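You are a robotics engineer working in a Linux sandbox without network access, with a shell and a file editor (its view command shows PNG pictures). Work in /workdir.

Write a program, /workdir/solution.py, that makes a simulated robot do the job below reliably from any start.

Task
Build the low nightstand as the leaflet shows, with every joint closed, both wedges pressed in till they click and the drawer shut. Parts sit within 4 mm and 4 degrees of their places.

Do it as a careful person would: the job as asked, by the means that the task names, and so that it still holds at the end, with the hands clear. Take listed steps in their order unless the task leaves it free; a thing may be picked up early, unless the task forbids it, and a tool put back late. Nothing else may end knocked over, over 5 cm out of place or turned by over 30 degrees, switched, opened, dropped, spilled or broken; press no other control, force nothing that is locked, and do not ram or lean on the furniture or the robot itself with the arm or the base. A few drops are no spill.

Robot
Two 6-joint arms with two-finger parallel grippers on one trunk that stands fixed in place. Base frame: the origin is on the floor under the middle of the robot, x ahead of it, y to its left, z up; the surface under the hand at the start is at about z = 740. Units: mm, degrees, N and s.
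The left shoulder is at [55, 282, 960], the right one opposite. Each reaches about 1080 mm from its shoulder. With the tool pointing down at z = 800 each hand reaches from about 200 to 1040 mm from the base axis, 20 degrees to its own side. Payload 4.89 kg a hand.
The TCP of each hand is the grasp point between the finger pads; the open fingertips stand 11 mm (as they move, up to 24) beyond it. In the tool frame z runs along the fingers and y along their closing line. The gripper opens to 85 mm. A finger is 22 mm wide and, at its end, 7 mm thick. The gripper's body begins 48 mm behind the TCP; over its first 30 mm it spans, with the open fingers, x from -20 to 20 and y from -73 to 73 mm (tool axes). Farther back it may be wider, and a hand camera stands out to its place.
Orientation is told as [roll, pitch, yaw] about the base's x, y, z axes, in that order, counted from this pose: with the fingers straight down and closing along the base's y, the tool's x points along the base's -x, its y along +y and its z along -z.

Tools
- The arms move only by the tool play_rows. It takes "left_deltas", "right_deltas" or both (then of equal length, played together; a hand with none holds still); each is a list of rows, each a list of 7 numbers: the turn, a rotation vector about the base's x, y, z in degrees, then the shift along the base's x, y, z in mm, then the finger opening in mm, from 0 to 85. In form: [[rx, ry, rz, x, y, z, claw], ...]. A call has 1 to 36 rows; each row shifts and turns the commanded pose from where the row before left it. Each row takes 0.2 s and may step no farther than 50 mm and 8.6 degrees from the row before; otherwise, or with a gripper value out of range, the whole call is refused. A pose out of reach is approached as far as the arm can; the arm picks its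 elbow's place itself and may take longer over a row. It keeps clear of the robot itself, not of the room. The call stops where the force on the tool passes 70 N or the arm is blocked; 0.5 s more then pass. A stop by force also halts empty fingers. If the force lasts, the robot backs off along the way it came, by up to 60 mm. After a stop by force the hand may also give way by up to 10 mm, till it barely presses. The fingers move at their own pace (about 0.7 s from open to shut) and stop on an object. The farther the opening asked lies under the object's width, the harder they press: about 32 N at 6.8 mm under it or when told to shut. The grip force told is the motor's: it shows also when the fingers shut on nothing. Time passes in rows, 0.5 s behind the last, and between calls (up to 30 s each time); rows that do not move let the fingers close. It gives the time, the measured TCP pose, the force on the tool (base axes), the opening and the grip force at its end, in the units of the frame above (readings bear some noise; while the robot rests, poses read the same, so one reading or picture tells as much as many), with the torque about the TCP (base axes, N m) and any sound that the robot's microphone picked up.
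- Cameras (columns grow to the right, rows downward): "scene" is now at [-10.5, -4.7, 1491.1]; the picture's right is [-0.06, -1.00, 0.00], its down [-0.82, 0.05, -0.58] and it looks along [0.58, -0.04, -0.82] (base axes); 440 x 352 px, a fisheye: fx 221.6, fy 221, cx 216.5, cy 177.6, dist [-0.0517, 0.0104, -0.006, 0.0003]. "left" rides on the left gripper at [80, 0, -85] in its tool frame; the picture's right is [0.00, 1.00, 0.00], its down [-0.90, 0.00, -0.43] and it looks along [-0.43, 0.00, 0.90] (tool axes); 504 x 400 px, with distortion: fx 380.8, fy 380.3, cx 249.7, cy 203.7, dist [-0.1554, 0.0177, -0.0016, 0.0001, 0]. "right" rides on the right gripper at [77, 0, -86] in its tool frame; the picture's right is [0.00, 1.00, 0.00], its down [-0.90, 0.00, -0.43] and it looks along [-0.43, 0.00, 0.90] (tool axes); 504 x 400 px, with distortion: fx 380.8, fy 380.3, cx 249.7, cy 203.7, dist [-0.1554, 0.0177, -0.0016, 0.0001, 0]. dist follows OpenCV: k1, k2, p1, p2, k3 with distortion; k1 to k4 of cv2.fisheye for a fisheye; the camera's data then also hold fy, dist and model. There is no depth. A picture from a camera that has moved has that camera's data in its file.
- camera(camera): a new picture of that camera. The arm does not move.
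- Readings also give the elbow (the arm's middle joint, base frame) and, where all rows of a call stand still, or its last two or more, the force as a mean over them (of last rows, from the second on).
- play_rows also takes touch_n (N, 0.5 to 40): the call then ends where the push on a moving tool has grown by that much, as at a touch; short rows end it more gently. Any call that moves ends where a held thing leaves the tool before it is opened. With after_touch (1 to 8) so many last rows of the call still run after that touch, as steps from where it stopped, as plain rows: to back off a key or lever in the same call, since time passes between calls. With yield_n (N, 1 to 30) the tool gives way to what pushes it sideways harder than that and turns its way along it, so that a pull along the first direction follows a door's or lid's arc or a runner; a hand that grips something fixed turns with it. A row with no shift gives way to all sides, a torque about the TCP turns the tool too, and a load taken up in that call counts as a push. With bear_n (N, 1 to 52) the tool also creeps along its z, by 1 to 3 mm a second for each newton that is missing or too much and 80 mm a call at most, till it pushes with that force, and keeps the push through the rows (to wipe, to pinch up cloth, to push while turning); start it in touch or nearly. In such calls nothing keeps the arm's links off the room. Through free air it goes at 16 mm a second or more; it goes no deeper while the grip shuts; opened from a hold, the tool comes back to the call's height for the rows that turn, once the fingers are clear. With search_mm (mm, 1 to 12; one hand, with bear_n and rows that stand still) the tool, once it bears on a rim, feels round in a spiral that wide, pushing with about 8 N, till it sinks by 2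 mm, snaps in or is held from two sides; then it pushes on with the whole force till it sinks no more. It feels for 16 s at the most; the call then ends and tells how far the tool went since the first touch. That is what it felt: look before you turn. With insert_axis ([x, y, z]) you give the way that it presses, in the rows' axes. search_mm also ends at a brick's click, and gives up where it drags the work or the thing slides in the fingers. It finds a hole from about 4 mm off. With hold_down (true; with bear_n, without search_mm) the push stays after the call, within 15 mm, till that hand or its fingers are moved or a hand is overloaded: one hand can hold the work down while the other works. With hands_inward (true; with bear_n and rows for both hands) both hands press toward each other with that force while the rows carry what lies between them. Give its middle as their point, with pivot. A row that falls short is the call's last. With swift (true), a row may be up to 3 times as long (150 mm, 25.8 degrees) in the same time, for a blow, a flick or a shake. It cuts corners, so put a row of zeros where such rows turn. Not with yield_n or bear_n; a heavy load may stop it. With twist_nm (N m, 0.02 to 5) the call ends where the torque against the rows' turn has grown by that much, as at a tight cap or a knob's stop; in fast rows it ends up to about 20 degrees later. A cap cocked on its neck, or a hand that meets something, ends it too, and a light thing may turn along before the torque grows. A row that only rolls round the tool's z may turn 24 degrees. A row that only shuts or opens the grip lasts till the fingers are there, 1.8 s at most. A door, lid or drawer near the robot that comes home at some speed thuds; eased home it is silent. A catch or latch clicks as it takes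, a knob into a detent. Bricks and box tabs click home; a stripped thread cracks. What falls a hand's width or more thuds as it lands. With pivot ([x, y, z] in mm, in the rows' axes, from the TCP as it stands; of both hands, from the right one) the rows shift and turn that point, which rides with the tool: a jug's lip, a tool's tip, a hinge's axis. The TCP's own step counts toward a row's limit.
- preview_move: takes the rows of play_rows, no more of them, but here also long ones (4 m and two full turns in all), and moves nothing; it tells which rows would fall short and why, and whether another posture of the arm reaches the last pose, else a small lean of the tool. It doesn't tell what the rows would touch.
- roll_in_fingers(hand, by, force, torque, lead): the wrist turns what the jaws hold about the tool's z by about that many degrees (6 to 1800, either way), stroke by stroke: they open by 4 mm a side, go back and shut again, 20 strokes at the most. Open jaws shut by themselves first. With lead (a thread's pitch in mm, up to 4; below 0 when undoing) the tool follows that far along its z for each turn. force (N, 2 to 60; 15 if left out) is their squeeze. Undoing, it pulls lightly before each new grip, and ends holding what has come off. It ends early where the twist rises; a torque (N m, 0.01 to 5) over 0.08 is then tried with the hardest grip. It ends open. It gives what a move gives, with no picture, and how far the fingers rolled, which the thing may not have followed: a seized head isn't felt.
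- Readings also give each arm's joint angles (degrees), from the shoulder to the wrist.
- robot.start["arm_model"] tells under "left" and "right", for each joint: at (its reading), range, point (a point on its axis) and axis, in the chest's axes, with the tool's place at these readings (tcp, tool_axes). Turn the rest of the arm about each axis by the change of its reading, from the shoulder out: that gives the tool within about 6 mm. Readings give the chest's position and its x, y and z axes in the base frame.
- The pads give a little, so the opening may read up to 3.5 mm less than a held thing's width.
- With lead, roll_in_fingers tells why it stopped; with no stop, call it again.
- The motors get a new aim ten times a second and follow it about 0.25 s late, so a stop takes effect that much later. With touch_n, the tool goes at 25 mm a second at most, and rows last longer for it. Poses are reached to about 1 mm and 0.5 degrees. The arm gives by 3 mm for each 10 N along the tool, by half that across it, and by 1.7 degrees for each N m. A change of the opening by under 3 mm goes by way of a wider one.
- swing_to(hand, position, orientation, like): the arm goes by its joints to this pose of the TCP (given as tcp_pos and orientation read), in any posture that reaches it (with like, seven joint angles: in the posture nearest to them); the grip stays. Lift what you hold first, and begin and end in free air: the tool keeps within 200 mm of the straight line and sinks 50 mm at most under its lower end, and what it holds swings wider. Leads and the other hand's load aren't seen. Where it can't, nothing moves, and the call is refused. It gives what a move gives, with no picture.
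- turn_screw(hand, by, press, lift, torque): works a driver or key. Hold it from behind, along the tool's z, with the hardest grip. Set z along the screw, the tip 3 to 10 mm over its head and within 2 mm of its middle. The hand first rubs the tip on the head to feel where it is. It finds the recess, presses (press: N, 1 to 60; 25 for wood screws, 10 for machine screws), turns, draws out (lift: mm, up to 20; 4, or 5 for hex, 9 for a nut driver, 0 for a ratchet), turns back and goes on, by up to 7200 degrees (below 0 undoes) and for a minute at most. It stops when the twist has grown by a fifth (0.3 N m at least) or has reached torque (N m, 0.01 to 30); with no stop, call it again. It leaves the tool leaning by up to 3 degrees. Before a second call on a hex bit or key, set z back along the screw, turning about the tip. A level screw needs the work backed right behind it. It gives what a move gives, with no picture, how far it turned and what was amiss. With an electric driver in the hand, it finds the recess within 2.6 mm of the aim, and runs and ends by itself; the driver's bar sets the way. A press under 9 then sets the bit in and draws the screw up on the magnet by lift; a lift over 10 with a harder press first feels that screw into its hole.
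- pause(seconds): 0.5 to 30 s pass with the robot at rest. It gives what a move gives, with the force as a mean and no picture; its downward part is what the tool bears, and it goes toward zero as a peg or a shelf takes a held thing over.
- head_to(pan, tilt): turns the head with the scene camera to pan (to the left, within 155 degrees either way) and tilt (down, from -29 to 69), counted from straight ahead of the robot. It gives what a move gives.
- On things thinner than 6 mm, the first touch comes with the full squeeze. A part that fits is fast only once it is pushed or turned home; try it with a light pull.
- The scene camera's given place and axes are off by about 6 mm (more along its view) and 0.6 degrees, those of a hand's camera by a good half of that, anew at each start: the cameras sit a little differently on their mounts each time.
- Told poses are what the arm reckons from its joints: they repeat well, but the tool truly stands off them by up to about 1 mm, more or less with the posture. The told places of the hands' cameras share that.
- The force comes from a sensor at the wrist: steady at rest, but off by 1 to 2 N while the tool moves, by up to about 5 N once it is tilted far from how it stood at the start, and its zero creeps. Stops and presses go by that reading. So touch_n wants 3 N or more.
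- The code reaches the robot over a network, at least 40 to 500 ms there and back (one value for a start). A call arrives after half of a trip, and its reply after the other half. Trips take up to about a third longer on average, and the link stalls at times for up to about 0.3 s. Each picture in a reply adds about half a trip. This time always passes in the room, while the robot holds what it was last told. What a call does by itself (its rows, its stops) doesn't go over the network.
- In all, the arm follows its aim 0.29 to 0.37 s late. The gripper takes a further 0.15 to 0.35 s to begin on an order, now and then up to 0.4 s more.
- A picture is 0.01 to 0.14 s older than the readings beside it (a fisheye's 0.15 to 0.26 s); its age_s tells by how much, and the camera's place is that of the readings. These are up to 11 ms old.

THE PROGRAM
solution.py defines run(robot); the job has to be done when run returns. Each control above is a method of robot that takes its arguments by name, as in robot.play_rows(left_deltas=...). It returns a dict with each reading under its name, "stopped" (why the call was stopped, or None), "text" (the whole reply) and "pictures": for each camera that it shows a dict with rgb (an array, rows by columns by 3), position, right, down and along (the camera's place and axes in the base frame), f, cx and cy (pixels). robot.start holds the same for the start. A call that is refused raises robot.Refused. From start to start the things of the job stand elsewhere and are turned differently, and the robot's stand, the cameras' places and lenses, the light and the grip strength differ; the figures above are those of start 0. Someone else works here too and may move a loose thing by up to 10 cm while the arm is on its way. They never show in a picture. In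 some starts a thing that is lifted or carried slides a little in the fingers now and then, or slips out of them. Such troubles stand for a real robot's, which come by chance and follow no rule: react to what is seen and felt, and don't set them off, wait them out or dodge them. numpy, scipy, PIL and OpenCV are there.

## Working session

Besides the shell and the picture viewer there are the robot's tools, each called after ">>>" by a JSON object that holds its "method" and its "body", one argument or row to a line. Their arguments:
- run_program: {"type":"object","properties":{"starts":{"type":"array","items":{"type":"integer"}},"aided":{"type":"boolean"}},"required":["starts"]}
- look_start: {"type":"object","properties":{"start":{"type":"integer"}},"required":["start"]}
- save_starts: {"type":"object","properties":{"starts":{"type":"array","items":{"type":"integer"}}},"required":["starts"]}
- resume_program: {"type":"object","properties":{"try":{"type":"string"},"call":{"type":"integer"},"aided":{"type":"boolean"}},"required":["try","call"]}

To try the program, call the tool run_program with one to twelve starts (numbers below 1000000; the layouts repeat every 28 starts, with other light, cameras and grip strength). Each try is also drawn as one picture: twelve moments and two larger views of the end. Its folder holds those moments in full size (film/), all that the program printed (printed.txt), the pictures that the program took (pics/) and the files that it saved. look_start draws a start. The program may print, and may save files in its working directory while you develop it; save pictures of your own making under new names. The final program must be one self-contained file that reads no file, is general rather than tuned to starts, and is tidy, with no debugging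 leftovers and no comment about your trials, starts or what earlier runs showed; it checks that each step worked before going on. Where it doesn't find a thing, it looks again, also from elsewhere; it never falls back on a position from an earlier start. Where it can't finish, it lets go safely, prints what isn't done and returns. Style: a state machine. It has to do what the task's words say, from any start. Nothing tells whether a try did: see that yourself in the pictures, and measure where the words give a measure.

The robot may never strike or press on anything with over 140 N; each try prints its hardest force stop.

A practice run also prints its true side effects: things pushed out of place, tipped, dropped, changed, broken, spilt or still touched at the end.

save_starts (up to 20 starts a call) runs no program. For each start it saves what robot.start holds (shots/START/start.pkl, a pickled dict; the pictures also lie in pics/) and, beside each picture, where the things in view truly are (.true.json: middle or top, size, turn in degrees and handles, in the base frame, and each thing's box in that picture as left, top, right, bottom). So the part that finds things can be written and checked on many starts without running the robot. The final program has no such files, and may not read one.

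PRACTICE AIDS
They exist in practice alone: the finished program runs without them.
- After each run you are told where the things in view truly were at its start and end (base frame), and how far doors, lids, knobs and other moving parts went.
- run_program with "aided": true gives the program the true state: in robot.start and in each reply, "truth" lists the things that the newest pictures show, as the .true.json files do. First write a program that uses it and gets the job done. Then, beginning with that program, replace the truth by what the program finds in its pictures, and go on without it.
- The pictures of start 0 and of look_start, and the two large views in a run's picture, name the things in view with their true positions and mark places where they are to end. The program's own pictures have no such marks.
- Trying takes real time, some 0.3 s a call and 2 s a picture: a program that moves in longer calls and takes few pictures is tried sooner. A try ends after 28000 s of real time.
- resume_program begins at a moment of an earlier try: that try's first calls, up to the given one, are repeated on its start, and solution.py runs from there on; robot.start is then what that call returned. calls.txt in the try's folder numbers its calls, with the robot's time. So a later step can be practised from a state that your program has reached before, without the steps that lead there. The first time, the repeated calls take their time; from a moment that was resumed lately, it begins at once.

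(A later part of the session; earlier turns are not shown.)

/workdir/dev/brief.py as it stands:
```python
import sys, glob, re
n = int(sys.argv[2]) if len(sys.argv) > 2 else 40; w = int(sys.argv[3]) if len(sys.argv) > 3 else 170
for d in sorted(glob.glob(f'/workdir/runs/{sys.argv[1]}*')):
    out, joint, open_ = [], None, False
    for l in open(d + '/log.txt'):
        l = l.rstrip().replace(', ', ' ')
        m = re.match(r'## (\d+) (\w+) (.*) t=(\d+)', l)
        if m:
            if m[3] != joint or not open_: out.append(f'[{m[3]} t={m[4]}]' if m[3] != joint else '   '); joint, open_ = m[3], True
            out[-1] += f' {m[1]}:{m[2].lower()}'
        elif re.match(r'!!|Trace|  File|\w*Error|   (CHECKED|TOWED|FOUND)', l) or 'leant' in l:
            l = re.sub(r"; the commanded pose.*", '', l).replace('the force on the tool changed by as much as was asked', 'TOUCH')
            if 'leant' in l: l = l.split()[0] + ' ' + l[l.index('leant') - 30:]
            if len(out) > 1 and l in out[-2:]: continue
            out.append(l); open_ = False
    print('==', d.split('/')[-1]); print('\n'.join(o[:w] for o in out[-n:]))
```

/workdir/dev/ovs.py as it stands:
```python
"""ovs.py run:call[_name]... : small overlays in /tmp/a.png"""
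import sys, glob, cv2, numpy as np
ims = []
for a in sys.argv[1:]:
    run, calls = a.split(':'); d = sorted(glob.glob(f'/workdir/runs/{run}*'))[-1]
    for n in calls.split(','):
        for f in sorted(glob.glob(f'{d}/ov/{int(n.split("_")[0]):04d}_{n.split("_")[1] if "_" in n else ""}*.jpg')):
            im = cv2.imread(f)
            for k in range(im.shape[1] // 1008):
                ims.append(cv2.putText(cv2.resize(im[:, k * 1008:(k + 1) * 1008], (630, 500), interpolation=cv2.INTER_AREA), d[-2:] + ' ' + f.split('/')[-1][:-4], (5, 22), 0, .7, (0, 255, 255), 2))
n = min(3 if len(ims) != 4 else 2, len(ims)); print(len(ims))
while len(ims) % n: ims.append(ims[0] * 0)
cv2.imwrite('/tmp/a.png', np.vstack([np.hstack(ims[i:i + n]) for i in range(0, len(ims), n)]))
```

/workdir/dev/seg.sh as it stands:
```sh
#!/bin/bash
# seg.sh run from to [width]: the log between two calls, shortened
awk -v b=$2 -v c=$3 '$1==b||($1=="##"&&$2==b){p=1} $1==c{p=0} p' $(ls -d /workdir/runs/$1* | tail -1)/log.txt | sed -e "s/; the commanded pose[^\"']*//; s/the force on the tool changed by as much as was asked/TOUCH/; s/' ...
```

```bash
cd /workdir; for a in "3 195 210" "9 190 205" "11 228 241" "7 305 320" "10 470 500"; do set -- $a; echo == $1; dev/seg.sh 035_start$1 $2 $3 200 | grep -vE "^ +align"; done 2>&1 | head -120
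```

```text
== 3
   FIT back board 3 n=348 share=0.83 moved [-0.6  0.3  1.1 -0.2 -0.9 -0.2] mine-true [-2.5 -0.1 0.9] tilt 1
   FIT back board 3 n=344 share=0.83 moved [-1.2 -0.3  0.3  0.   0.   0.1] mine-true [-0.5 -0.5 0.6] tilt 1
   ALL back board 3 n=347 share=0.82 moved [-2.1 -0.6  0.6  0.   0.   0. ] mine-true [-0.4 -0.6 0.4] tilt 1
   ALL post 3 n=347 share=0.86 moved [ 1.1 -1.  -0.2 -0.1  0.3 -0.4] mine-true [-0.7 -1.3 0.8] tilt 0
   ALL post 3 n=548 share=0.84 moved [-0.4  1.6 -0.6 -0.   0.   1.4] mine-true [0.4 -1.0 0.8] tilt 0
196  Lx18 d=[-205.5 669.8 -29.6] c=34 -> [499.5 381.7 1129.3] [-0.1 -0.1 -0.1] F[-0.1 0.3 0.5] M[-0.02 -0.01 0.0] w=34.0 g=0.0 
197 T8} Rx10 d=[-8.5 58.6 -18.4] c=0 -> [818.6 -362.6 1168.9] [-38.4 -3.1 4.8] F[-1.4 -0.6 -1.4] M[0.19 -0.16 0.12] w=8.0 g=37.5 
198 T8} Rx15 d=[1.5 0.4 -38.1] c=0 -> [820.3 -362.6 1130.5] [-38.1 -0.6 4.8] F[-1.3 -0.1 -1.0] M[0.15 -0.16 0.09] w=8.0 g=38.4 
199 T4} Rx9 d=[-0.2 0.4 -10.7] c=0 -> [820.3 -362.5 1126.1] [-38.2 -0.2 4.8] F[-1.2 0.1 -0.4] M[0.09 -0.21 0.07] w=8.0 g=38.2 [" 7 : TOUCH's line as far along as the tool got"]
200 T14} Rx20 d=[4.5 -59.2 11.5] c=0 -> [824.7 -421.2 1137.4] [-0.1 -0.2 4.4] F[-0.3 0.7 -1.0] M[-0.02 -0.05 -0.02] w=8.0 g=37.4 
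201 T8} Rx36 d=[0.0 0.0 -143.3] c=0 -> [824.0 -421.2 993.7] [-0.2 -0.1 4.4] F[-0.1 -0.3 -1.1] M[0.12 -0.03 -0.04] w=8.0 g=37.4 
202 T8} Rx29 d=[0.0 0.0 -115.5] c=0 -> [824.4 -421.2 879.3] [-0.2 -0.3 4.4] F[1.1 0.0 1.6] M[-0.02 0.01 0.0] w=8.0 g=38.2 
203  Rx1 d=[0.0 0.0 0.0] c=34 -> [824.3 -421.5 877.8] [-0.2 0.2 4.4] F[0.1 0.1 0.0] M[0.01 0.02 -0.01] w=34.4 g=0.0 
204  Rx6 d=[0.2 0.2 66.0] c=34 -> [824.1 -421.3 944.0] [-0.2 0.2 4.4] F[0.0 0.1 0.1] M[0.0 0.01 -0.02] w=34.4 g=0.1 
## 204 CHECK lowest back board
206  Rx19 d=[2.7 -28.3 23.2] c=34 -> [826.7 -450.1 967.1] [-0.2 7.4 89.8] F[0.0 0.1 -0.3] M[0.03 0.0 -0.01] w=34.4 g=0.0 
208  Rx8 d=[0.2 -38.7 -110.2] c=34 -> [826.8 -489.0 857.4] [0.2 -32.6 89.6] F[-0.5 0.2 0.7] M[-0.08 -0.06 -0.07] w=34.4 g=0.1 
   FIT back board 3 n=587 share=0.69 moved [-0.5  5.3  0.   0.   0.2  0. ] mine-true [5.0 -0.1 -0.2] tilt 0
   FIT back board 3 n=348 share=0.68 moved [ 0.2  1.8 -0.8  0.1 -0.5 -0. ] mine-true [6.6 -0.1 -1.5] tilt 0
   FIT post 3 n=353 share=0.73 moved [-0.1  0.1  0.   0.  -0.  -0.1] mine-true [0.6 -0.3 0.8] tilt 0
   FIT back board 3 n=347 share=0.78 moved [-0.3 -1.7 -0.  -0.1  0.2 -0. ] mine-true [4.9 -0.1 -1.5] tilt 0
   FIT post 3 n=347 share=0.73 moved [-0.2  0.1 -0.   0.1 -0.1 -0.1] mine-true [0.8 -0.2 0.9] tilt 0
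   ALL back board 3 n=347 share=0.78 moved [-0.  -0.1 -1.4 -0.  -0.4 -0. ] mine-true [4.9 -0.0 -1.6] tilt 0
   ALL post 3 n=263 share=0.83 moved [-1.5  0.3 -0.2 -0.3  0.1  0.9] mine-true [-0.5 0.3 0.5] tilt 0
   ALL post 3 n=347 share=0.73 moved [-0.8 -0.5  0.3 -0.3 -0.  -0.4] mine-true [0.8 -0.3 1.1] tilt 0
!! TROUBLE 209 CHECK the lowest back board does not sit as it should
## 209 FIND lowest back board
   STEP PICK_UP hand 1 w 8.0 cover 0.31 [  0.  24. 102.] [-0. -0. -1.] station None None 1.5s
## 209 PICK_UP lowest back board
== 9
190  Lx18 d=[-284.4 625.0 -26.9] c=34 -> [499.7 381.5 1130.6] [-0.4 0.0 -0.2] F[-0.1 -0.7 -0.2] M[0.13 0.0 0.0] w=34.3 g=0.1 
191 T8} Rx11 d=[3.9 -62.0 -19.1] c=0 -> [780.9 -486.7 1170.3] [-38.8 2.4 -174.1] F[-1.2 -0.7 -1.6] M[0.09 -0.01 -0.14] w=8.0 g=28.2 
192 T8} Rx15 d=[2.0 0.1 -35.9] c=0 -> [783.1 -486.5 1134.0] [-39.4 -0.4 -173.7] F[-1.2 -1.6 -2.2] M[0.23 0.0 -0.14] w=8.0 g=29.0 
193 T4} Rx9 d=[-0.2 -0.2 -10.6] c=0 -> [782.9 -487.2 1126.0] [-39.3 -0.6 -173.8] F[-1.6 -1.2 -2.3] M[0.24 -0.08 -0.21] w=8.0 g=28.5 [" 9 : TOUCH's line as far along as the tool got"]
194 T14} Rx20 d=[-6.1 62.4 12.4] c=0 -> [777.2 -424.6 1138.3] [-1.1 -0.9 -174.3] F[0.4 -1.0 -1.4] M[0.08 0.1 0.0] w=8.0 g=28.2 
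195 T8} Rx36 d=[-0.0 0.0 -143.7] c=0 -> [776.9 -424.7 994.1] [-1.2 -0.9 -174.2] F[-0.1 -0.2 -1.8] M[0.1 0.05 0.02] w=8.0 g=28.7 
196 T8} Rx28 d=[-0.0 0.0 -111.8] c=0 -> [776.9 -424.3 882.5] [-1.2 -0.8 -174.2] F[0.2 -0.2 -0.8] M[0.06 0.03 -0.01] w=8.0 g=28.3 
197  Rx1 d=[0.0 0.0 0.0] c=34 -> [776.9 -424.3 882.5] [-1.2 -0.8 -174.2] F[0.2 -0.6 0.3] M[0.11 0.01 0.01] w=34.3 g=0.1 
198  Rx6 d=[1.1 -1.3 66.0] c=34 -> [777.7 -425.6 948.4] [-1.2 -0.8 -174.2] F[0.0 -0.6 -1.1] M[0.11 -0.01 -0.02] w=34.3 g=0.0 
## 198 CHECK lowest back board
200  Rx36 d=[51.4 -78.7 -51.4] c=34 -> [830.2 -504.6 896.9] [18.3 -3.8 1.2] F[-0.2 -1.3 -0.6] M[0.23 0.0 0.0] w=34.3 g=0.0 
201  Rx14 d=[-3.5 17.9 -39.6] c=34 -> [826.4 -486.1 857.1] [0.1 -32.6 90.3] F[-0.8 -0.8 0.4] M[0.08 -0.03 -0.07] w=34.3 g=0.0 
203  Rx33 d=[-0.6 94.1 110.3] c=34 -> [825.6 -391.7 967.3] [0.2 7.5 -90.1] F[-0.7 -0.7 -0.8] M[0.12 -0.1 -0.02] w=34.3 g=0.1 
   FIT back board 3 n=532 share=0.90 moved [-1.6  4.8  0.4 -0.1 -0.4  0. ] mine-true [3.1 0.5 0.4] tilt 0
   ALL back board 3 n=519 share=0.90 moved [ 0.2  0.  -0.6  0.   0.   0. ] mine-true [3.1 0.3 -0.2] tilt 0
   ALL post 3 n=591 share=0.84 moved [-0.7 -0.3 -0.1  0.2  0.2  0.7] mine-true [-1.9 0.3 1.1] tilt 0
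   ALL post 3 n=309 share=0.87 moved [-0.1 -0.1  0.3 -0.4  0.4 -0.4] mine-true [-0.5 -1.1 1.1] tilt 0
!! TROUBLE 204 CHECK the lowest back board does not sit as it should
## 204 FIND lowest back board
   STEP PICK_UP hand 1 w 8.0 cover 0.31 [  0.   0. 102.] [-0. -0. -1.] station None None 1.3s
## 204 PICK_UP lowest back board
== 11
228 T8} Rx11 d=[-4.2 31.8 -2.8] c=0 -> [823.9 -391.0 1133.7] [-37.5 -3.0 4.2] F[-0.4 1.0 0.6] M[0.09 -0.02 0.01] w=8.0 g=37.6 
229 T8} Rx15 d=[-0.8 0.4 -38.6] c=0 -> [822.8 -390.3 1094.1] [-37.2 -0.1 4.3] F[0.1 1.8 0.6] M[0.0 0.01 -0.01] w=8.0 g=38.1 
230 T4} Rx8 d=[0.3 -0.2 -10.0] c=0 -> [822.4 -390.7 1090.6] [-37.5 0.1 4.2] F[0.0 1.0 2.4] M[0.02 -0.04 0.0] w=8.0 g=38.0 [" 7 : TOUCH's line as far along as the tool got"]
231 T14} Rx20 d=[3.1 -31.9 2.5] c=0 -> [825.6 -422.7 1092.9] [0.8 0.4 4.2] F[0.3 -0.2 -0.9] M[-0.01 0.06 -0.01] w=8.0 g=38.0 
232 T8} Rx36 d=[0.0 0.0 -142.0] c=0 -> [826.3 -423.0 952.7] [0.7 0.3 4.2] F[-0.5 -0.2 -0.6] M[-0.04 -0.03 -0.01] w=8.0 g=38.1 
233 T8} Rx7 d=[0.0 0.0 -27.6] c=0 -> [825.9 -422.9 925.7] [0.7 0.3 4.2] F[0.4 -0.6 -0.9] M[0.01 0.02 -0.03] w=8.0 g=38.2 
234  Rx1 d=[0.0 0.0 0.0] c=34 -> [825.9 -422.9 925.6] [0.7 0.3 4.2] F[0.3 -0.1 0.2] M[0.01 0.05 0.0] w=33.9 g=0.1 
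235  Rx6 d=[0.4 -0.8 66.0] c=34 -> [825.7 -422.7 991.5] [0.7 0.3 4.2] F[-0.1 0.0 -0.1] M[0.01 -0.03 -0.02] w=33.9 g=0.0 
## 235 CHECK middle back board
237  Rx17 d=[0.5 27.5 65.2] c=34 -> [826.7 -395.7 1056.7] [0.0 7.6 -90.5] F[0.2 0.0 -0.3] M[0.0 0.02 0.0] w=33.9 g=0.1 
239  Rx34 d=[-1.1 -118.2 -138.0] c=34 -> [825.9 -513.4 918.9] [-0.9 -52.5 90.5] F[0.2 -1.4 -0.6] M[0.18 0.01 0.05] w=33.9 g=0.1 
   FIT back board 3 n=432 share=0.84 moved [-0.8  5.3  0.   0.1 -0.1 -0.1] mine-true [5.0 2.0 -0.5] tilt 0
   ALL back board 3 n=433 share=0.83 moved [-0.   0.1  0.1 -0.  -0.1  0. ] mine-true [5.0 2.0 -0.4] tilt 0
   ALL post 3 n=322 share=0.86 moved [-0.7  0.2 -0.4  0.  -0.3  0.7] mine-true [-0.3 0.6 0.2] tilt 0
   ALL post 3 n=475 share=0.82 moved [-0.2 -0.4 -0.2  0.2 -0.1 -0.4] mine-true [0.5 0.6 0.2] tilt 0
!! TROUBLE 240 CHECK the middle back board does not sit as it should
## 240 FIND middle back board
   STEP PICK_UP hand 1 w 8.0 cover 1.00 [ 0. 32. 60.] [ 0.    0.26 -0.97] station None None 1.8s
## 240 PICK_UP middle back board
== 7
305  Lx5 d=[-82.2 -43.2 -0.2] c=34 -> [702.8 -290.6 1158.5] [-0.2 -52.7 -47.5] F[-0.6 1.4 -0.6] M[-0.2 -0.02 -0.13] w=33.9 g=0.2 
   FIT back board 4 n=397 share=0.77 moved [-0.2  0.3  0.3  0.1  0.  -0. ] mine-true [0.2 -2.4 1.2] tilt 0
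   ALL back board 4 n=397 share=0.75 moved [ 0.4  0.2  0.   0.  -0.  -0.1] mine-true [-0.2 -2.2 1.2] tilt 0
   ALL post 4 n=429 share=0.81 moved [ 0.5 -0.1  0.  -0.2  0.2 -0.1] mine-true [-0.8 -1.9 0.2] tilt 0
   ALL post 4 n=542 share=0.78 moved [ 0.   0.8 -0.2 -0.2  0.2 -0. ] mine-true [1.4 -1.2 0.3] tilt 0
307  Lx18 d=[-203.3 669.9 -28.4] c=34 -> [499.5 379.9 1130.4] [-0.5 -0.1 0.0] F[-0.1 -0.8 0.1] M[0.12 0.0 0.0] w=33.9 g=0.0 
308 T8} Rx10 d=[2.1 -29.7 -9.1] c=0 -> [823.3 -450.2 1128.6] [37.9 -3.3 4.2] F[0.9 0.3 -1.4] M[-0.02 0.13 0.09] w=8.1 g=41.8 
309 T8} Rx15 d=[-0.3 -0.1 -38.3] c=0 -> [823.5 -450.1 1089.1] [38.3 -0.2 4.2] F[0.5 0.5 -2.1] M[0.02 0.1 0.09] w=8.1 g=42.3 
310 T4} Rx8 d=[-0.5 -0.2 -9.8] c=0 -> [823.1 -450.5 1086.1] [38.3 -0.2 4.2] F[1.2 0.6 0.1] M[0.03 0.13 0.05] w=8.1 g=41.7 [" 6 : TOUCH's line as far along as the tool got"]
311 T14} Rx20 d=[-2.3 28.6 1.0] c=0 -> [820.4 -422.4 1087.0] [0.0 -0.3 3.9] F[0.2 -0.7 -1.0] M[0.16 0.02 0.02] w=8.1 g=41.5 
312 T8} Rx20 d=[-0.0 -0.0 -79.5] c=0 -> [820.9 -421.6 1007.9] [0.0 -0.3 3.9] F[-0.6 -0.5 2.1] M[0.13 -0.02 0.02] w=8.1 g=41.4 
313  Rx1 d=[0.0 0.0 0.0] c=34 -> [820.9 -422.5 1007.0] [0.0 -0.3 3.9] F[0.5 -0.3 0.4] M[0.06 0.08 0.0] w=33.9 g=0.0 
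314  Rx6 d=[-0.3 -0.0 66.0] c=34 -> [820.2 -422.5 1072.7] [0.0 -0.3 3.9] F[0.3 -0.2 -0.1] M[0.04 0.04 -0.01] w=33.9 g=0.0 
## 314 CHECK top back board
316  Rx13 d=[-71.1 -122.1 11.2] c=34 -> [748.7 -544.0 1084.8] [0.2 -32.4 59.9] F[-0.8 1.9 -1.1] M[-0.14 -0.1 -0.1] w=33.9 g=0.0 
318  Rx21 d=[72.9 151.7 61.8] c=34 -> [821.8 -392.5 1145.5] [0.1 7.4 -90.1] F[0.1 -1.0 -0.2] M[0.16 0.01 0.0] w=33.9 g=0.0 
   FIT back board 3 n=434 share=0.88 moved [-0.4  5.5  2.5  0.1 -1.2 -0.3] mine-true [5.3 -1.4 2.8] tilt 0
   ALL back board 3 n=413 share=0.86 moved [-0.  -0.7 -1.  -0.   0.2 -0. ] mine-true [4.6 -1.5 1.8] tilt 0
   ALL post 3 n=483 share=0.90 moved [-0.1  0.8  0.3  0.2 -0.1  0.2] mine-true [1.0 -1.7 0.5] tilt 0
   ALL post 3 n=517 share=0.87 moved [-0.  -0.2  0.4  0.2 -0.  -0.2] mine-true [1.2 -1.2 0.7] tilt 0
!! TROUBLE 319 CHECK the top back board does not sit as it should
## 319 FIND top back board
   STEP PICK_UP hand 1 w 8.0 cover 1.00 [ 0.  8. 60.] [ 0.    0.26 -0.97] station None None 2.6s
## 319 PICK_UP top back board
== 10
470  Lx5 d=[0.0 0.0 40.0] c=0 -> [898.0 247.5 994.8] [-0.1 -15.3 0.0] F[0.3 0.2 -5.7] M[-0.02 0.03 -0.01] w=14.1 g=21.7 
   FIT top panel 1 n=79 share=0.97 moved [-0.2 -0.1 -0.8 -0.1 -0.2 -0.2] mine-true [1.5 0.8 0.8] tilt 90
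472  Rx28 d=[258.5 718.5 -152.8] c=0 -> [737.9 118.1 976.7] [-0.4 -52.5 38.5] F[-0.2 -1.9 0.8] M[0.08 0.17 0.13] w=0.0 g=17.3 
   FIT top panel 2 n=321 share=0.91 moved [-0.7 -0.2 -0.2 -0.2 -0.  -0.1] mine-true [2.1 1.3 -0.4] tilt 90
   STEP JOIN hand 0 w 14.0 cover 1.00 [-94.  -5.   7.] [0.96 0.26 0.  ] station None None 0.4s
## 473 JOIN top panel
474  Rx27 d=[-259.0 -719.1 153.1] c=0 -> [478.8 -600.5 1129.4] [0.1 -0.3 0.1] F[-0.1 0.1 0.1] M[-0.01 0.0 0.01] w=0.0 g=18.3 
475  Lx29 d=[-100.7 -470.0 103.4] c=0 -> [797.2 -223.7 1098.4] [-89.8 0.1 21.5] F[1.2 -2.2 -3.4] M[0.77 0.2 0.02] w=14.1 g=21.2 
   FIT top panel 1 n=79 share=1.00 moved [-0.1 -0.1 -0.3 -0.1 -0.4 -0.2] mine-true [2.2 1.4 0.5] tilt 1
477  Rx12 d=[265.0 119.0 31.8] c=0 -> [744.2 -482.2 1161.0] [-0.3 -52.1 68.0] F[-0.5 -0.5 0.7] M[-0.09 0.07 -0.08] w=0.0 g=17.8 
   FIT top panel 2 n=517 share=0.90 moved [ 1.4  0.4  0.8 -0.4  0.1  0.1] mine-true [1.0 0.5 0.2] tilt 1
   FIT left side arm 2 n=444 share=0.74 moved [-0.1  0.2 -0.1 -0.2 -0.1 -0.1] mine-true [0.2 0.7 -1.1] tilt 1
   FIT left side arm 2 n=444 share=0.74 moved [ 0.   0.1 -0.  -0.1 -0.  -0. ] mine-true [0.4 0.9 -1.4] tilt 1
   ALL top panel 2 n=514 share=0.91 moved [ 0.7 -0.   0.1 -0.1 -0.   0. ] mine-true [0.4 0.2 0.1] tilt 1
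   ALL left side arm 2 n=444 share=0.74 moved [-0.4  0.9 -1.  -0.8 -0.2 -0.6] mine-true [0.5 0.9 -1.5] tilt 1
   ALL right side arm 2 n=230 share=0.91 moved [-0.9 -0.2 -0.8 -0.4  0.   0.1] mine-true [0.4 1.0 -1.1] tilt 1
479 T8} Lx3 d=[2.5 2.5 -13.6] c=0 -> [800.7 -220.8 1084.6] [-90.6 0.1 21.4] F[1.3 -2.0 -3.8] M[0.78 0.2 0.0] w=14.1 g=22.0 
480  Lx1 d=[-0.9 0.0 0.0] c=0 -> [799.0 -220.8 1084.4] [-90.6 0.1 21.4] F[1.2 -2.3 -3.6] M[0.8 0.2 0.03] w=14.1 g=21.5 
481  Lx1 d=[0.8 0.0 0.7] c=0 -> [800.1 -220.8 1085.2] [-90.6 0.1 21.4] F[1.2 -2.3 -4.1] M[0.74 0.19 0.02] w=14.1 g=21.8 
482 T4} Lx9 d=[0.0 0.0 -10.7] c=0 -> [800.3 -220.8 1075.6] [-90.9 -0.1 21.4] F[0.6 -1.9 -2.7] M[0.65 0.05 0.04] w=14.1 g=21.5 
483 T5} Lx7 d=[0.0 0.0 -25.6] c=0 -> [800.0 -220.6 1051.7] [-91.5 0.3 21.4] F[1.0 -2.2 -1.2] M[0.55 0.07 0.01] w=14.1 g=21.2 [" 7 : TOUCH's line as far along as the tool got"]
484  Lx1 d=[0.0 0.0 0.0] c=40 -> [800.0 -220.7 1051.4] [-90.8 -0.1 21.4] F[1.2 -2.3 2.0] M[0.29 0.14 0.03] w=39.6 g=0.0 
```

```bash
cd /workdir; dev/seg.sh 035_start10 484 522 200 | grep -vE "^ +align"; python dev/ovs.py 035_start10:489_all && echo ok
```

```text
484  Lx1 d=[0.0 0.0 0.0] c=40 -> [800.0 -220.7 1051.4] [-90.8 -0.1 21.4] F[1.2 -2.3 2.0] M[0.29 0.14 0.03] w=39.6 g=0.0 
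485  Lx6 d=[-24.1 61.4 -0.9] c=40 -> [775.4 -159.4 1050.5] [-90.8 -0.1 21.5] F[1.0 -2.0 1.3] M[0.21 0.1 0.04] w=39.6 g=0.0 
## 485 CHECK top panel
487  Rx12 d=[-265.2 -118.7 -31.7] c=0 -> [478.4 -600.9 1130.2] [0.2 -0.3 0.0] F[-0.7 -0.5 -0.2] M[0.08 -0.1 0.0] w=0.0 g=17.7 
488  Lx19 d=[-10.3 15.2 66.6] c=40 -> [765.2 -144.3 1117.6] [0.1 -52.4 -74.3] F[0.9 -1.2 0.6] M[0.21 0.11 -0.04] w=39.6 g=0.2 
   FIT top panel 2 n=599 share=0.92 moved [-2.9 -0.   1.2 -0.2 -1.1  0.1] mine-true [-0.0 1.8 0.9] tilt 1
   FIT left side arm 2 n=663 share=0.73 moved [ 0.1  0.1 -0.   0.1  0.   0. ] mine-true [0.6 0.6 -0.6] tilt 1
   FIT right side arm 2 n=505 share=0.60 moved [ 1.1 -0.3 -0.   0.  -0.   0.1] mine-true [-0.3 0.1 0.7] tilt 1
   FIT left side arm 2 n=665 share=0.73 moved [ 0.1  0.  -0.  -0.  -0.   0. ] mine-true [0.6 0.7 -0.4] tilt 1
   FIT right side arm 2 n=503 share=0.62 moved [ 0.   0.1 -0.   0.1 -0.   0. ] mine-true [-0.5 -0.5 0.8] tilt 1
   ALL top panel 2 n=599 share=0.86 moved [-0.1  0.2  0.  -0.  -0.  -0. ] mine-true [0.2 2.0 1.0] tilt 1
   ALL left side arm 2 n=665 share=0.73 moved [0.2 0.  0.2 0.4 0.2 0.5] mine-true [0.6 0.7 -0.3] tilt 1
   ALL right side arm 2 n=503 share=0.65 moved [ 1.6 -1.3  0.9  0.3 -0.3  0.1] mine-true [-0.7 -0.7 0.8] tilt 1
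!! TROUBLE 489 CHECK the top panel does not sit as it should
## 489 FIND top panel
   STEP PICK_UP hand 0 w 14.0 cover 1.00 [-85.  11.   7.] [0.97 0.26 0.  ] station None None 0.7s
## 489 PICK_UP top panel
490  Lx18 d=[25.7 -21.6 -66.6] c=40 -> [791.1 -166.4 1050.5] [90.8 -0.5 -158.7] F[1.1 -2.4 1.6] M[0.24 0.11 0.03] w=39.6 g=0.0 
   FIT top panel 1 n=138 share=0.93 moved [-0.   0.  -0.2 -0.1  0.  -0.6] mine-true [0.2 2.0 0.8] tilt 1
492 T12} Lx9 d=[24.8 -61.3 1.5] c=40 -> [816.3 -227.2 1052.8] [91.1 -0.7 -159.4] F[1.0 -1.9 1.5] M[0.21 0.1 0.02] w=39.6 g=0.0 
493  Lx1 d=[0.0 0.0 0.0] c=0 -> [816.4 -227.1 1051.8] [91.1 -0.5 -159.4] F[0.7 -1.6 1.5] M[0.24 0.05 0.02] w=14.1 g=21.2 
494  Lx5 d=[0.0 0.0 40.0] c=0 -> [816.9 -228.1 1091.7] [91.0 -0.4 -159.5] F[1.4 -2.3 -3.9] M[0.71 0.08 -0.01] w=14.1 g=21.8 
   FIT top panel 1 n=77 share=0.99 moved [-0.1  0.3  0.5  0.1 -0.1 -0.2] mine-true [-0.2 1.8 0.8] tilt 0
496  Rx8 d=[200.5 183.3 106.7] c=0 -> [678.9 -417.1 1236.1] [-0.1 -32.0 38.0] F[-0.2 -0.9 -1.1] M[0.16 -0.04 0.0] w=0.0 g=17.8 
   FIT top panel 2 n=463 share=0.74 moved [-0.5  0.4  2.   0.4  0.4 -0.1] mine-true [0.7 -0.0 0.9] tilt 0
   STEP JOIN hand 0 w 14.0 cover 1.00 [-87.  12.   7.] [0.97 0.25 0.01] station None None 0.5s
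## 497 JOIN top panel
498  Rx8 d=[-200.0 -183.5 -106.5] c=0 -> [479.5 -601.1 1129.7] [-0.1 -0.4 -0.1] F[-0.4 0.0 0.5] M[0.02 -0.04 0.01] w=0.0 g=17.7 
499  Lx2 d=[-2.6 0.2 6.5] c=0 -> [814.1 -227.4 1098.0] [90.5 0.3 -159.0] F[1.1 -1.9 -4.1] M[0.69 0.09 0.0] w=14.1 g=22.2 
   FIT top panel 1 n=77 share=0.97 moved [ 0.3 -0.1 -0.9 -0.  -0.9  0. ] mine-true [-0.8 1.5 0.4] tilt 0
501  Rx11 d=[276.1 153.8 89.0] c=0 -> [755.4 -446.5 1219.0] [0.1 -32.5 68.2] F[-0.5 0.4 0.6] M[-0.1 0.01 -0.09] w=0.0 g=17.6 
   FIT top panel 2 n=509 share=0.80 moved [-1.   0.   0.7  0.1  0.9  0.1] mine-true [-0.3 0.7 -0.0] tilt 1
   ALL top panel 2 n=516 share=0.86 moved [-1.   0.1  0.3 -0.   0.2 -0.1] mine-true [-0.9 0.0 0.2] tilt 1
   ALL left side arm 2 n=603 share=0.77 moved [ 0.8 -1.3  0.3 -0.   0.   0. ] mine-true [-0.6 -0.2 -1.0] tilt 1
   ALL right side arm 2 n=143 share=0.89 moved [ 0.3  0.3 -0.3 -0.2  0.1 -0.2] mine-true [-0.4 -1.0 -0.5] tilt 1
503 T8} Lx3 d=[1.8 -1.0 -12.8] c=0 -> [816.4 -227.9 1085.0] [90.4 -0.4 -159.5] F[1.3 -2.0 -3.8] M[0.75 0.09 0.0] w=14.1 g=21.7 
504  Lx1 d=[-0.3 -0.3 0.1] c=0 -> [815.5 -228.1 1086.1] [90.3 0.2 -159.0] F[1.2 -1.8 -4.2] M[0.68 0.08 -0.01] w=14.1 g=21.8 
505  Lx1 d=[0.0 0.0 -0.8] c=0 -> [815.7 -228.3 1084.8] [90.3 0.2 -159.0] F[1.0 -1.8 -4.3] M[0.69 0.08 0.02] w=14.1 g=22.0 
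506 T4} Lx8 d=[0.0 0.0 -9.8] c=0 -> [815.8 -228.1 1076.1] [90.9 -0.2 -159.2] F[0.5 -0.8 -0.9] M[0.39 0.2 -0.04] w=14.1 g=21.4 
507 T5} Lx7 d=[0.0 0.0 -26.9] c=0 -> [815.5 -227.7 1051.9] [91.3 -0.3 -159.0] F[1.2 -2.0 -1.2] M[0.27 0.11 0.03] w=14.1 g=22.1 [" 7 : TOUCH's line as far along as the tool got"]
508  Lx1 d=[0.0 0.0 0.0] c=40 -> [815.5 -228.6 1052.0] [90.4 0.2 -159.0] F[0.8 -2.0 1.9] M[0.29 0.13 0.05] w=39.6 g=0.0 
509  Lx6 d=[-23.7 61.6 -0.5] c=40 -> [791.9 -166.6 1051.3] [90.4 0.2 -159.0] F[1.3 -2.3 1.5] M[0.24 0.1 0.0] w=39.6 g=0.0 
## 509 CHECK top panel
511  Lx23 d=[-291.1 545.6 78.7] c=40 -> [500.7 379.3 1130.3] [0.0 -0.4 -0.4] F[0.1 0.8 0.3] M[-0.08 0.01 -0.03] w=39.6 g=0.0 
512  Rx2 d=[0.8 -3.3 -45.3] c=0 -> [756.1 -449.7 1174.0] [0.1 -32.6 67.7] F[0.1 0.2 0.3] M[-0.07 0.09 -0.03] w=0.0 g=17.9 
   FIT top panel 2 n=546 share=0.90 moved [-3.3  1.9  0.1 -0.2 -1.2  0.1] mine-true [0.8 1.0 0.4] tilt 1
   FIT left side arm 2 n=498 share=0.61 moved [-0.  0. -0.  0.  0.  0.] mine-true [-0.4 0.9 -0.2] tilt 1
   FIT left side arm 2 n=498 share=0.60 moved [ 0. -0.  0.  0.  0.  0.] mine-true [-0.5 1.2 -0.3] tilt 1
   ALL top panel 2 n=556 share=0.89 moved [-0.  -1.1  0.  -0.   0.  -0. ] mine-true [-0.3 0.9 0.4] tilt 1
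   ALL left side arm 2 n=498 share=0.61 moved [-1.5  0.3 -0.4  0.1 -0.   0.2] mine-true [-0.5 1.4 -0.3] tilt 1
   ALL right side arm 2 n=347 share=0.88 moved [-1.8 -0.3 -0.2 -0.2  0.3 -0.1] mine-true [-0.9 0.8 0.3] tilt 1
   CHECKED top panel CHOOSE [[-1.4 0.8 0.8] [-1.9 0.8 -0.1]] [-5.3 -0.  -1.6 -0.2 -1.1  0.1]
   STEP PICK_UP hand 0 w 18.0 cover 0.94 [-9. -7. 89.] [ 0.    0.5  -0.87] station None None 0.9s
## 513 PICK_UP drawer
514  Rx11 d=[-276.8 -150.7 -44.4] c=0 -> [479.4 -600.5 1129.1] [-0.2 -0.1 0.3] F[-0.1 -0.3 0.1] M[0.06 -0.01 0.01] w=0.0 g=18.0 
515  Lx11 d=[349.5 115.6 -244.0] c=44 -> [850.6 494.7 887.3] [0.1 -29.8 7.5] F[-0.3 1.0 1.2] M[-0.11 0.0 -0.06] w=43.5 g=0.0 
   FIT drawer 1 n=618 share=0.80 moved [-74.   28.3  -0.    0.   -0.    1.8] mine-true [-0.9 1.0 -0.3] tilt 0
!! TROUBLE 516 PICK_UP the drawer is not where it was
## 516 FIND drawer
517  Lx12 d=[-59.3 110.8 89.9] c=85 -> [791.0 605.1 976.7] [-0.2 -24.9 -61.1] F[0.1 -0.3 0.2] M[0.08 0.01 -0.01] w=84.9 g=0.1 
519  Lx21 d=[110.7 -250.3 90.4] c=85 -> [901.8 354.7 1067.2] [0.1 11.5 88.8] F[0.4 0.0 0.1] M[0.02 0.06 -0.05] w=84.9 g=0.1 
521  Lx10 d=[-201.2 -63.5 -90.5] c=85 -> [700.2 291.6 976.7] [-0.4 -24.5 29.1] F[0.6 0.9 0.3] M[-0.1 0.05 -0.02] w=84.9 g=0.1 
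2
ok
```

```bash
cd /workdir; grep -H "slipped" runs/03[0-9]*/log.txt runs/02[0-9]*/log.txt | cut -c1-150; dev/seg.sh 035_start0 262 292 170 | grep -vE "^ +align"; dev/seg.sh 035_start0 370 386 170
```

```text
runs/035_start0/log.txt:!! TROUBLE 272 HAND_OVER the back board slipped out of the left hand
runs/035_start0/log.txt:!! TROUBLE 376 PICK_UP the right side arm slipped out of the right hand
runs/035_start14/log.txt:!! TROUBLE 31 PICK_UP the post slipped out of the right hand
runs/024_start0/log.txt:!! TROUBLE the post slipped out of the right hand
262  Rx15 d=[-345.4 -90.3 209.7] c=34 -> [481.2 -600.0 1129.3] [0.1 -0.1 -0.3] F[0.6 0.4 1.3] M[-0.02 0.09 -0.01] w=34.4 g=0.0 
263  Lx23 d=[236.7 -183.1 -291.0] c=16 -> [737.3 197.6 839.1] [-0.3 -74.9 0.2] F[2.8 4.8 -0.9] M[-0.11 -0.04 -0.64] w=16.3 g=0.0 
   FIT back board 1 n=83 share=0.86 moved [ 0.3  0.1 -0.   0.  -0.  -0.1] mine-true [0.2 -0.8 -0.0] tilt 0
265 T12} Lx9 d=[63.6 -0.3 -17.2] c=16 -> [800.5 197.5 822.7] [-0.3 -74.8 0.2] F[2.2 5.0 -1.6] M[-0.13 -0.16 -0.68] w=16.3 g=0.0 
266  Lx1 d=[0.0 0.0 0.0] c=0 -> [800.4 197.3 822.5] [-0.9 -75.3 0.7] F[2.1 3.7 -1.3] M[-0.17 -0.11 -0.7] w=8.0 g=32.1 
267  Lx5 d=[0.0 0.0 40.0] c=0 -> [800.5 197.5 861.9] [-0.4 -75.1 0.3] F[2.0 5.0 -3.0] M[-0.12 -0.07 -0.72] w=8.0 g=31.6 
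   FIT back board 1 n=72 share=0.89 moved [ 0.5  0.3 -2.   0.1  1.6 -0.1] mine-true [5.6 -1.4 27.9] tilt 3
269  Rx27 d=[336.8 606.3 -222.6] c=34 -> [818.8 6.3 907.1] [0.2 -52.5 66.0] F[-0.3 0.0 -0.6] M[0.09 -0.15 0.05] w=34.4 g=0.0 
   FIT back board 2 n=217 share=0.85 moved [23.9  0.5 -0.2 -0.1  4.9 -0.1] mine-true [0.1 -1.3 0.5] tilt 5
   STEP HAND_OVER hand 0 w 8.0 cover 0.13 [-1. 95. 99.] [-0.   -0.99 -0.17] station [ 897.   87. 1013.] 2553 3.8s
## 270 HAND_OVER top back board
271  Rx25 d=[-337.4 -606.3 222.5] c=34 -> [481.4 -600.0 1129.1] [0.1 -0.1 0.4] F[0.7 0.5 1.1] M[-0.07 0.1 0.01] w=34.4 g=0.0 
272  Lx36 d=[-3.4 -62.7 150.4] c=0 -> [808.1 175.0 901.0] [40.6 -76.4 -44.6] F[2.5 5.8 -2.1] M[-0.08 -0.25 -0.8] w=0.0 g=24.0 [' 9 : the held thing left the tool']
!! TROUBLE 272 HAND_OVER the back board slipped out of the left hand
273 T25} Lx6 d=[-28.8 1.6 34.5] c=0 -> [778.7 176.6 935.6] [39.7 -76.6 -43.5] F[2.8 5.6 -2.1] M[-0.07 -0.24 -0.82] w=0.0 g=23.9 
## 273 FIND top back board
274  Lx21 d=[24.0 103.9 102.2] c=85 -> [803.1 280.3 1037.7] [0.0 -6.6 -46.0] F[-0.6 1.6 1.2] M[-0.19 -0.03 0.01] w=85.1 g=0.0 
276  Lx9 d=[-303.5 100.6 92.0] c=85 -> [499.2 381.1 1129.8] [-0.2 0.1 -0.4] F[-0.7 0.9 1.1] M[-0.11 -0.05 0.02] w=85.1 g=0.0 
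277  Rx20 d=[326.7 564.7 -153.4] c=85 -> [807.9 -35.3 975.2] [-0.3 -24.4 65.2] F[-0.2 -0.2 0.3] M[0.03 -0.08 0.04] w=85.1 g=0.1 
279  Rx20 d=[-326.7 -564.7 154.0] c=85 -> [481.3 -600.7 1129.6] [0.5 0.0 0.0] F[0.8 0.7 0.7] M[-0.08 0.14 0.03] w=85.1 g=0.0 
280  Lx11 d=[348.7 18.1 -151.2] c=85 -> [848.4 400.1 978.3] [0.3 -24.6 -76.2] F[-1.7 2.1 0.5] M[-0.26 -0.25 0.08] w=85.1 g=0.1 
   FIT back board 3 n=207 share=0.88 moved [-12.3   0.    0.   -0.    0.    0.1] mine-true [1.0 -0.7 -0.0] tilt 0
   FOUND back board [888. 196. 791.] mine-true [1.0 -0.7 -0.0] tilt 0 2.0s
## 281 FIND top back board
   STEP PICK_UP hand 0 w 8.0 cover 0.97 [  0. 109.  44.] [-0.   -0.87 -0.5 ] station [855.  56. 951.] 2182 5.3s
## 281 PICK_UP top back board
282  Lx22 d=[-127.3 -202.6 -155.3] c=34 -> [720.4 197.6 823.8] [-0.1 -59.9 -0.2] F[2.0 4.3 -0.5] M[-0.24 0.08 -0.49] w=33.6 g=0.1 
   FIT back board 1 n=80 share=0.81 moved [-1.1  0.  -0.   0.  -0.   0. ] mine-true [-0.1 -0.7 -0.0] tilt 0
284 T12} Lx9 d=[56.9 -0.1 -33.8] c=34 -> [777.4 197.4 789.1] [-0.1 -60.2 0.3] F[2.0 3.9 -0.6] M[-0.21 0.06 -0.46] w=33.6 g=0.0 
285  Lx1 d=[0.0 0.0 0.0] c=0 -> [777.5 197.2 789.0] [-0.2 -60.2 0.2] F[1.5 3.1 -0.8] M[-0.25 0.02 -0.56] w=8.0 g=32.0 
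286  Lx5 d=[0.0 0.0 40.0] c=0 -> [777.5 197.1 829.0] [-0.1 -60.0 0.3] F[1.8 4.2 -1.8] M[-0.24 0.2 -0.54] w=8.0 g=32.1 
   FIT back board 1 n=46 share=0.95 moved [-0.4  0.4  0.1 -0.  -1.2  0.1] mine-true [-0.1 -1.2 3.1] tilt 0
288  Rx30 d=[324.4 606.2 -222.6] c=85 -> [806.0 6.0 907.0] [-0.3 -52.8 66.9] F[-1.8 -0.7 -0.6] M[0.14 -0.28 -0.08] w=85.1 g=0.0 
   FIT back board 2 n=229 share=0.90 moved [-0.3  0.6  0.  -0.1  0.2  0. ] mine-true [-1.0 -1.0 0.4] tilt 0
   STEP HAND_OVER hand 0 w 8.0 cover 0.99 [ -1. 109.  43.] [-0.   -0.87 -0.49] station [855.  56. 951.] 2182 4.1s
## 289 HAND_OVER top back board
290  Rx24 d=[-324.4 -605.8 222.7] c=85 -> [480.9 -600.4 1129.7] [0.1 -0.3 -0.2] F[1.0 0.7 0.9] M[-0.08 0.16 0.01] w=85.1 g=0.0 
291  Lx36 d=[41.7 -20.5 175.8] c=0 -> [819.2 176.4 1004.6] [90.2 -5.5 -127.4] F[0.2 6.8 -4.3] M[-0.07 -0.38 -0.81] w=8.0 g=31.4 
370  Rx6 d=[-64.3 -15.1 -0.5] c=64 -> [792.8 -674.6 828.6] [90.4 -0.1 -76.9] F[-1.8 2.3 0.1] M[0.1 -0.03 -0.34] w=64.8 g=0.1 
   FIT right side arm 1 n=722 share=0.79 moved [ 0.9  0.6 -0.  -0.  -0.   0.3] mine-true [-0.2 0.3 -0.0] tilt 0
   STEP PICK_UP hand 1 w 26.0 cover 0.69 [-113.   -4.   26.] [-0. -0. -1.] station None None 0.4s
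## 371 PICK_UP right side arm
372  Rx23 d=[93.7 26.8 82.6] c=52 -> [887.1 -648.1 912.1] [0.0 0.1 -61.9] F[0.3 -0.3 1.6] M[0.07 0.04 -0.01] w=52.8 g=0.1 
   FIT right side arm 1 n=264 share=0.94 moved [-0.6 -0.7  0.  -0.  -0.  -0.2] mine-true [-0.8 -0.5 -0.0] tilt 0
374 T12} Rx9 d=[-1.3 -0.3 -66.4] c=52 -> [886.3 -648.0 844.4] [0.0 0.1 -62.0] F[0.2 -0.3 1.2] M[0.06 0.02 0.01] w=52.5 g=0.0 
375  Rx1 d=[0.0 0.0 0.0] c=0 -> [886.1 -648.0 844.4] [-0.1 0.1 -61.9] F[-0.4 -0.2 1.3] M[0.07 0.05 -0.01] w=25.9 g=32.1 
376  Rx5 d=[0.0 0.0 40.0] c=0 -> [885.6 -648.2 884.3] [-0.1 0.0 -62.0] F[1.4 1.0 0.7] M[-0.12 0.18 -0.01] w=0.0 g=26.1 [' 5 : the held thing left the tool']
!! TROUBLE 376 PICK_UP the right side arm slipped out of the right hand
377 T25} Rx6 d=[0.0 0.0 45.0] c=0 -> [885.8 -648.2 929.5] [-0.1 0.0 -62.0] F[0.8 -0.1 0.6] M[0.03 0.11 -0.01] w=0.0 g=26.0 
## 377 FIND right side arm
378  Rx6 d=[-53.6 147.2 106.1] c=85 -> [832.1 -500.7 1035.1] [0.2 -6.6 -75.4] F[0.6 1.0 2.3] M[-0.07 0.1 -0.01] w=85.1 g=0.0 
380  Rx20 d=[24.5 -189.5 31.0] c=85 -> [856.4 -689.7 1067.0] [-0.4 11.6 74.4] F[1.0 0.9 2.5] M[-0.02 0.14 -0.03] w=85.1 g=0.0 
382  Rx14 d=[-210.6 107.9 -91.3] c=85 -> [645.9 -581.8 975.7] [0.2 -24.5 -15.5] F[0.1 0.3 2.5] M[0.05 0.17 -0.04] w=85.1 g=0.1 
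   FIT right side arm 3 n=1163 share=0.84 moved [ 1.5 -0.   0.  -0.  -0.  -0.1] mine-true [-0.3 -0.5 0.0] tilt 0
   FOUND right side arm [ 870. -644.  794.] mine-true [-0.3 -0.5 0.0] tilt 0 1.3s
## 383 FIND right side arm
   STEP PICK_UP hand 1 w 26.0 cover 0.69 [-113.   -4.   26.] [-0. -0. -1.] station None None 0.3s
## 383 PICK_UP right side arm
384  Rx8 d=[241.4 -66.6 -64.6] c=52 -> [886.9 -648.1 910.4] [0.0 0.0 -62.0] F[0.0 0.4 0.7] M[-0.03 0.0 0.02] w=52.5 g=0.0 
   FIT right side arm 1 n=253 share=0.94 moved [-0.7 -0.1  0.  -0.  -0.   0. ] mine-true [-1.0 -0.6 0.0] tilt 0
```

```bash
cd /workdir; python dev/brief.py 035_start14 60 220; dev/seg.sh 035_start14 440 475 170
```

```text
== 035_start14
[None t=0] 0:survey
[right post t=40] 26:pick_up
!! TROUBLE 31 PICK_UP the post slipped out of the right hand
    32:find
   FOUND post [ 896. -318.  755.] mine-true [-0.0 0.7 0.0] tilt 90 2.0s
    40:find 40:slide 48:pick_up 55:hand_over 64:join 86:check
   CHECKED right post CHOOSE [[0.3 0.2 0.3]] [ 0.3  0.1  0.3  0.1  0.  -0.5]
[left side arm t=232] 90:slide
[left post t=258] 98:pick_up 106:set_down
[right side arm t=310] 114:slide
!! TROUBLE 116 SLIDE the right side arm is not where it was
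    116:find
   FOUND right side arm [ 957. -622.  765.] mine-true [-0.9 -0.8 0.0] tilt 90 2.5s
    122:find
[left post t=338] 122:tow
   TOWED [883.9 -300.8 740.0] rot [0.0 0.0 -24.26]
    134:pick_up 142:hand_over 153:hand_over 163:join 176:check
   CHECKED left post CHOOSE [[0.1 0.1 0.5]] [-0.1 -0.   0.5 -0.1  0.  -0.6]
[lowest back board t=532] 181:tow
   TOWED [816.1 -312.5 740.0] rot [-0.0 0.0 -85.51]
    193:pick_up 202:hand_over 214:join 229:check
   CHECKED lowest back board CHOOSE [[-0.0 1.2 0.9] [-0.0 1.2 -0.1]] [-0.7  1.   0.5 -0.2 -0.3 -0. ]
[middle back board t=717] 235:pick_up 244:hand_over 255:join 281:check
   CHECKED middle back board CHOOSE [[-1.3 0.8 -0.1] [-1.0 0.8 -0.8]] [-1.5  1.  -0.6 -0.2  0.4 -0. ]
[top back board t=883] 286:pick_up 295:hand_over 309:join 324:check
   CHECKED top back board CHOOSE [[-0.7 -0.3 -1.3] [-0.2 -0.3 -2.0]] [-1.  -0.2 -1.4 -0.2  0.4 -0.2]
[left side arm t=1031] 329:pick_up 335:set_down 342:pick_up 348:join 356:check
   CHECKED left side arm CHOOSE [[0.2 0.3 0.4]] [-3.3  0.3  0.4  0.2 -0.7  0.2]
[right side arm t=1112] 359:pick_up 365:set_down 372:pick_up 378:join 391:check
   CHECKED right side arm CHOOSE [[-0.2 -0.0 0.2]] [-3.  -0.4  0.6  0.3 -0.8 -0. ]
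[left wedge t=1220] 397:pick_up 403:join 414:check
   CHECKED left wedge PRESS [[-0.5 -0.4 1.6]] [-4.7  0.2  1.9 -0.2  0.  -0.4]
    420:press 426:check
   CHECKED left wedge CHOOSE [[-0.1 -0.2 -0.1]] [-5.   1.  -0.3 -0.3 -0.5 -1.2]
[right wedge t=1311] 432:pick_up 441:join
!! TROUBLE 451 JOIN the wedge has shifted too far in the right hand
    451:find
!! TROUBLE 451 PLAN there is no way to get the wedge to its place
    451:find
!! TROUBLE 464 FIND the base is not where it was
    464:find
!! TROUBLE 477 FIND the base is not where it was
    477:find
!! TROUBLE 490 FIND the base is not where it was
    490:find
   FOUND base [ 841. -333.  759.] mine-true [24.6 -21.2 0.0] tilt 0 2.8s
    503:find
   FOUND wedge [ 670. -431. 1124.] mine-true [-22.0 -1.9 7.3] tilt 2 3.2s
    508:find
!! TROUBLE 508 PLAN there is no way to get the wedge to its place
    508:find
   FOUND base [ 844. -336.  759.] mine-true [27.7 -24.0 -0.0] tilt 0 3.1s
    521:find
   FOUND wedge [ 668. -431. 1125.] mine-true [-23.7 -1.1 7.6] tilt 2 2.2s
    524:find
!! TROUBLE 524 PLAN there is no way to get the wedge to its place
    524:find
!! TROUBLE 537 FIND the base is not where it was
    537:find
!! TROUBLE 550 FIND the base is not where it was
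440  Lx17 d=[47.1 -488.3 -247.7] c=34 -> [545.7 -107.6 882.7] [0.1 -52.7 -8.9] F[0.6 -0.5 2.0] M[0.08 0.31 0.11] w=34.1 g=0.2 
   FIT wedge 2 n=41 share=0.93 moved [-0.9  0.2 -1.8 -0.1 -0.6  0. ] mine-true [-0.8 -0.9 0.9] tilt 1
   STEP JOIN hand 1 w 6.0 cover 0.27 [-0. 16. 40.] [-0.   -0.7  -0.71] station None None 0.9s
## 441 JOIN right wedge
442  Lx19 d=[-46.6 488.4 247.2] c=34 -> [499.5 380.2 1130.0] [-0.2 -0.1 0.1] F[0.9 -0.3 0.0] M[0.05 0.1 0.02] w=34.1 g=0.0 
443  Rx36 d=[-35.0 -281.7 309.9] c=0 -> [717.7 -405.5 1139.5] [8.8 -38.5 -14.4] F[-0.1 0.3 1.0] M[-0.06 0.15 -0.07] w=6.0 g=34.1 
444  Rx6 d=[-41.5 -24.4 -7.3] c=0 -> [676.2 -430.5 1132.1] [-0.2 -44.7 4.4] F[-1.0 1.0 1.1] M[-0.13 0.1 -0.16] w=6.0 g=34.2 
   FIT wedge 1 n=7 share=0.90 moved [-7.8 -0.  -3.   0.   1.4 -0. ] mine-true [2.2 0.5 -0.1] tilt 2
446  Lx16 d=[167.0 -602.8 56.7] c=34 -> [666.1 -223.0 1186.5] [0.0 -52.3 -83.4] F[2.1 0.5 -0.1] M[-0.02 0.17 -0.21] w=34.1 g=0.1 
   FIT wedge 2 n=23 share=0.83 moved [-6.2  0.  -5.   0.  -1.4 -0. ] mine-true [0.6 0.2 0.5] tilt 2
448  Lx2 d=[5.8 -28.9 -15.0] c=34 -> [671.8 -251.6 1171.9] [0.0 -52.4 -83.4] F[2.2 0.5 -0.3] M[-0.05 0.19 -0.22] w=34.1 g=0.0 
450  Lx5 d=[-85.9 -34.4 -0.3] c=34 -> [585.5 -285.4 1172.3] [0.1 -52.6 -53.5] F[2.2 0.0 0.8] M[0.12 0.26 -0.15] w=34.1 g=0.0 
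   FIT wedge 4 n=45 share=0.86 moved [ 0.1 -0.1  0.2  0.  -0.3 -0. ] mine-true [0.6 0.3 0.4] tilt 2
   ALL wedge 4 n=44 share=0.80 moved [ 0.6 -0.  -1.2  0.   0.1  0. ] mine-true [-0.7 0.2 0.8] tilt 2
   ALL right side arm 4 n=1144 share=0.86 moved [-0.3  1.2 -0.3  0.2 -0.1  0. ] mine-true [1.0 0.2 -0.2] tilt 1
   ALL post 4 n=225 share=0.81 moved [-0.6  1.4 -0.1  0.1  0.1  0.3] mine-true [1.0 0.6 0.3] tilt 1
!! TROUBLE 451 JOIN the wedge has shifted too far in the right hand
## 451 FIND right wedge
!! TROUBLE 451 PLAN there is no way to get the wedge to its place
## 451 FIND right wedge
452  Lx12 d=[119.5 278.8 -213.6] c=85 -> [705.2 -6.9 958.7] [0.0 -19.7 -20.1] F[1.1 -0.2 1.3] M[0.04 0.2 0.03] w=85.2 g=0.1 
454  Lx7 d=[107.9 200.0 91.1] c=85 -> [813.7 192.9 1049.6] [-0.1 -9.5 -64.7] F[0.8 0.1 0.3] M[-0.02 0.1 0.01] w=85.2 g=0.0 
456  Lx8 d=[-18.6 -23.3 43.7] c=85 -> [794.8 169.3 1093.1] [0.1 0.7 -10.3] F[0.9 -0.3 0.2] M[0.04 0.12 0.01] w=85.2 g=0.0 
458  Lx5 d=[-98.8 105.6 -69.6] c=85 -> [695.5 274.8 1023.1] [-0.1 -24.9 -19.9] F[0.9 -0.4 0.8] M[0.08 0.18 0.05] w=85.2 g=0.1 
460  Lx12 d=[124.3 -20.7 12.0] c=85 -> [820.7 254.5 1035.2] [0.0 -9.5 65.3] F[0.2 -0.3 0.4] M[0.02 0.02 0.05] w=85.2 g=0.1 
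462  Lx10 d=[-15.9 146.8 66.1] c=85 -> [804.3 401.6 1101.0] [-0.1 0.4 -0.2] F[0.6 -0.2 0.1] M[0.02 0.06 0.03] w=85.2 g=0.0 
464  Lx8 d=[-305.1 -20.8 29.1] c=85 -> [499.5 380.8 1130.1] [0.0 0.2 -0.1] F[1.1 0.3 0.2] M[-0.03 0.12 0.03] w=85.2 g=0.1 
!! TROUBLE 464 FIND the base is not where it was
## 464 FIND right wedge
465  Lx12 d=[205.5 -387.4 -171.1] c=85 -> [705.1 -6.9 959.2] [-0.2 -19.6 -19.7] F[1.1 0.2 0.9] M[-0.01 0.21 0.03] w=85.2 g=0.0 
467  Lx7 d=[108.2 199.8 90.7] c=85 -> [812.9 193.2 1050.2] [0.1 -9.7 -65.0] F[0.9 -0.6 0.2] M[0.09 0.13 0.01] w=85.2 g=0.0 
469  Lx8 d=[-17.6 -24.4 42.6] c=85 -> [796.0 168.6 1092.9] [0.2 0.6 -10.0] F[1.2 -0.2 -0.2] M[0.05 0.15 0.02] w=85.2 g=0.1 
471  Lx5 d=[-99.8 106.1 -69.3] c=85 -> [695.9 274.8 1023.8] [0.0 -24.6 -19.9] F[1.5 0.0 0.6] M[0.04 0.24 0.02] w=85.2 g=0.0 
473  Lx12 d=[123.8 -20.5 11.7] c=85 -> [819.5 254.2 1035.0] [-0.1 -9.5 64.9] F[0.4 -0.2 -0.3] M[0.02 0.05 0.04] w=85.2 g=0.0 
```

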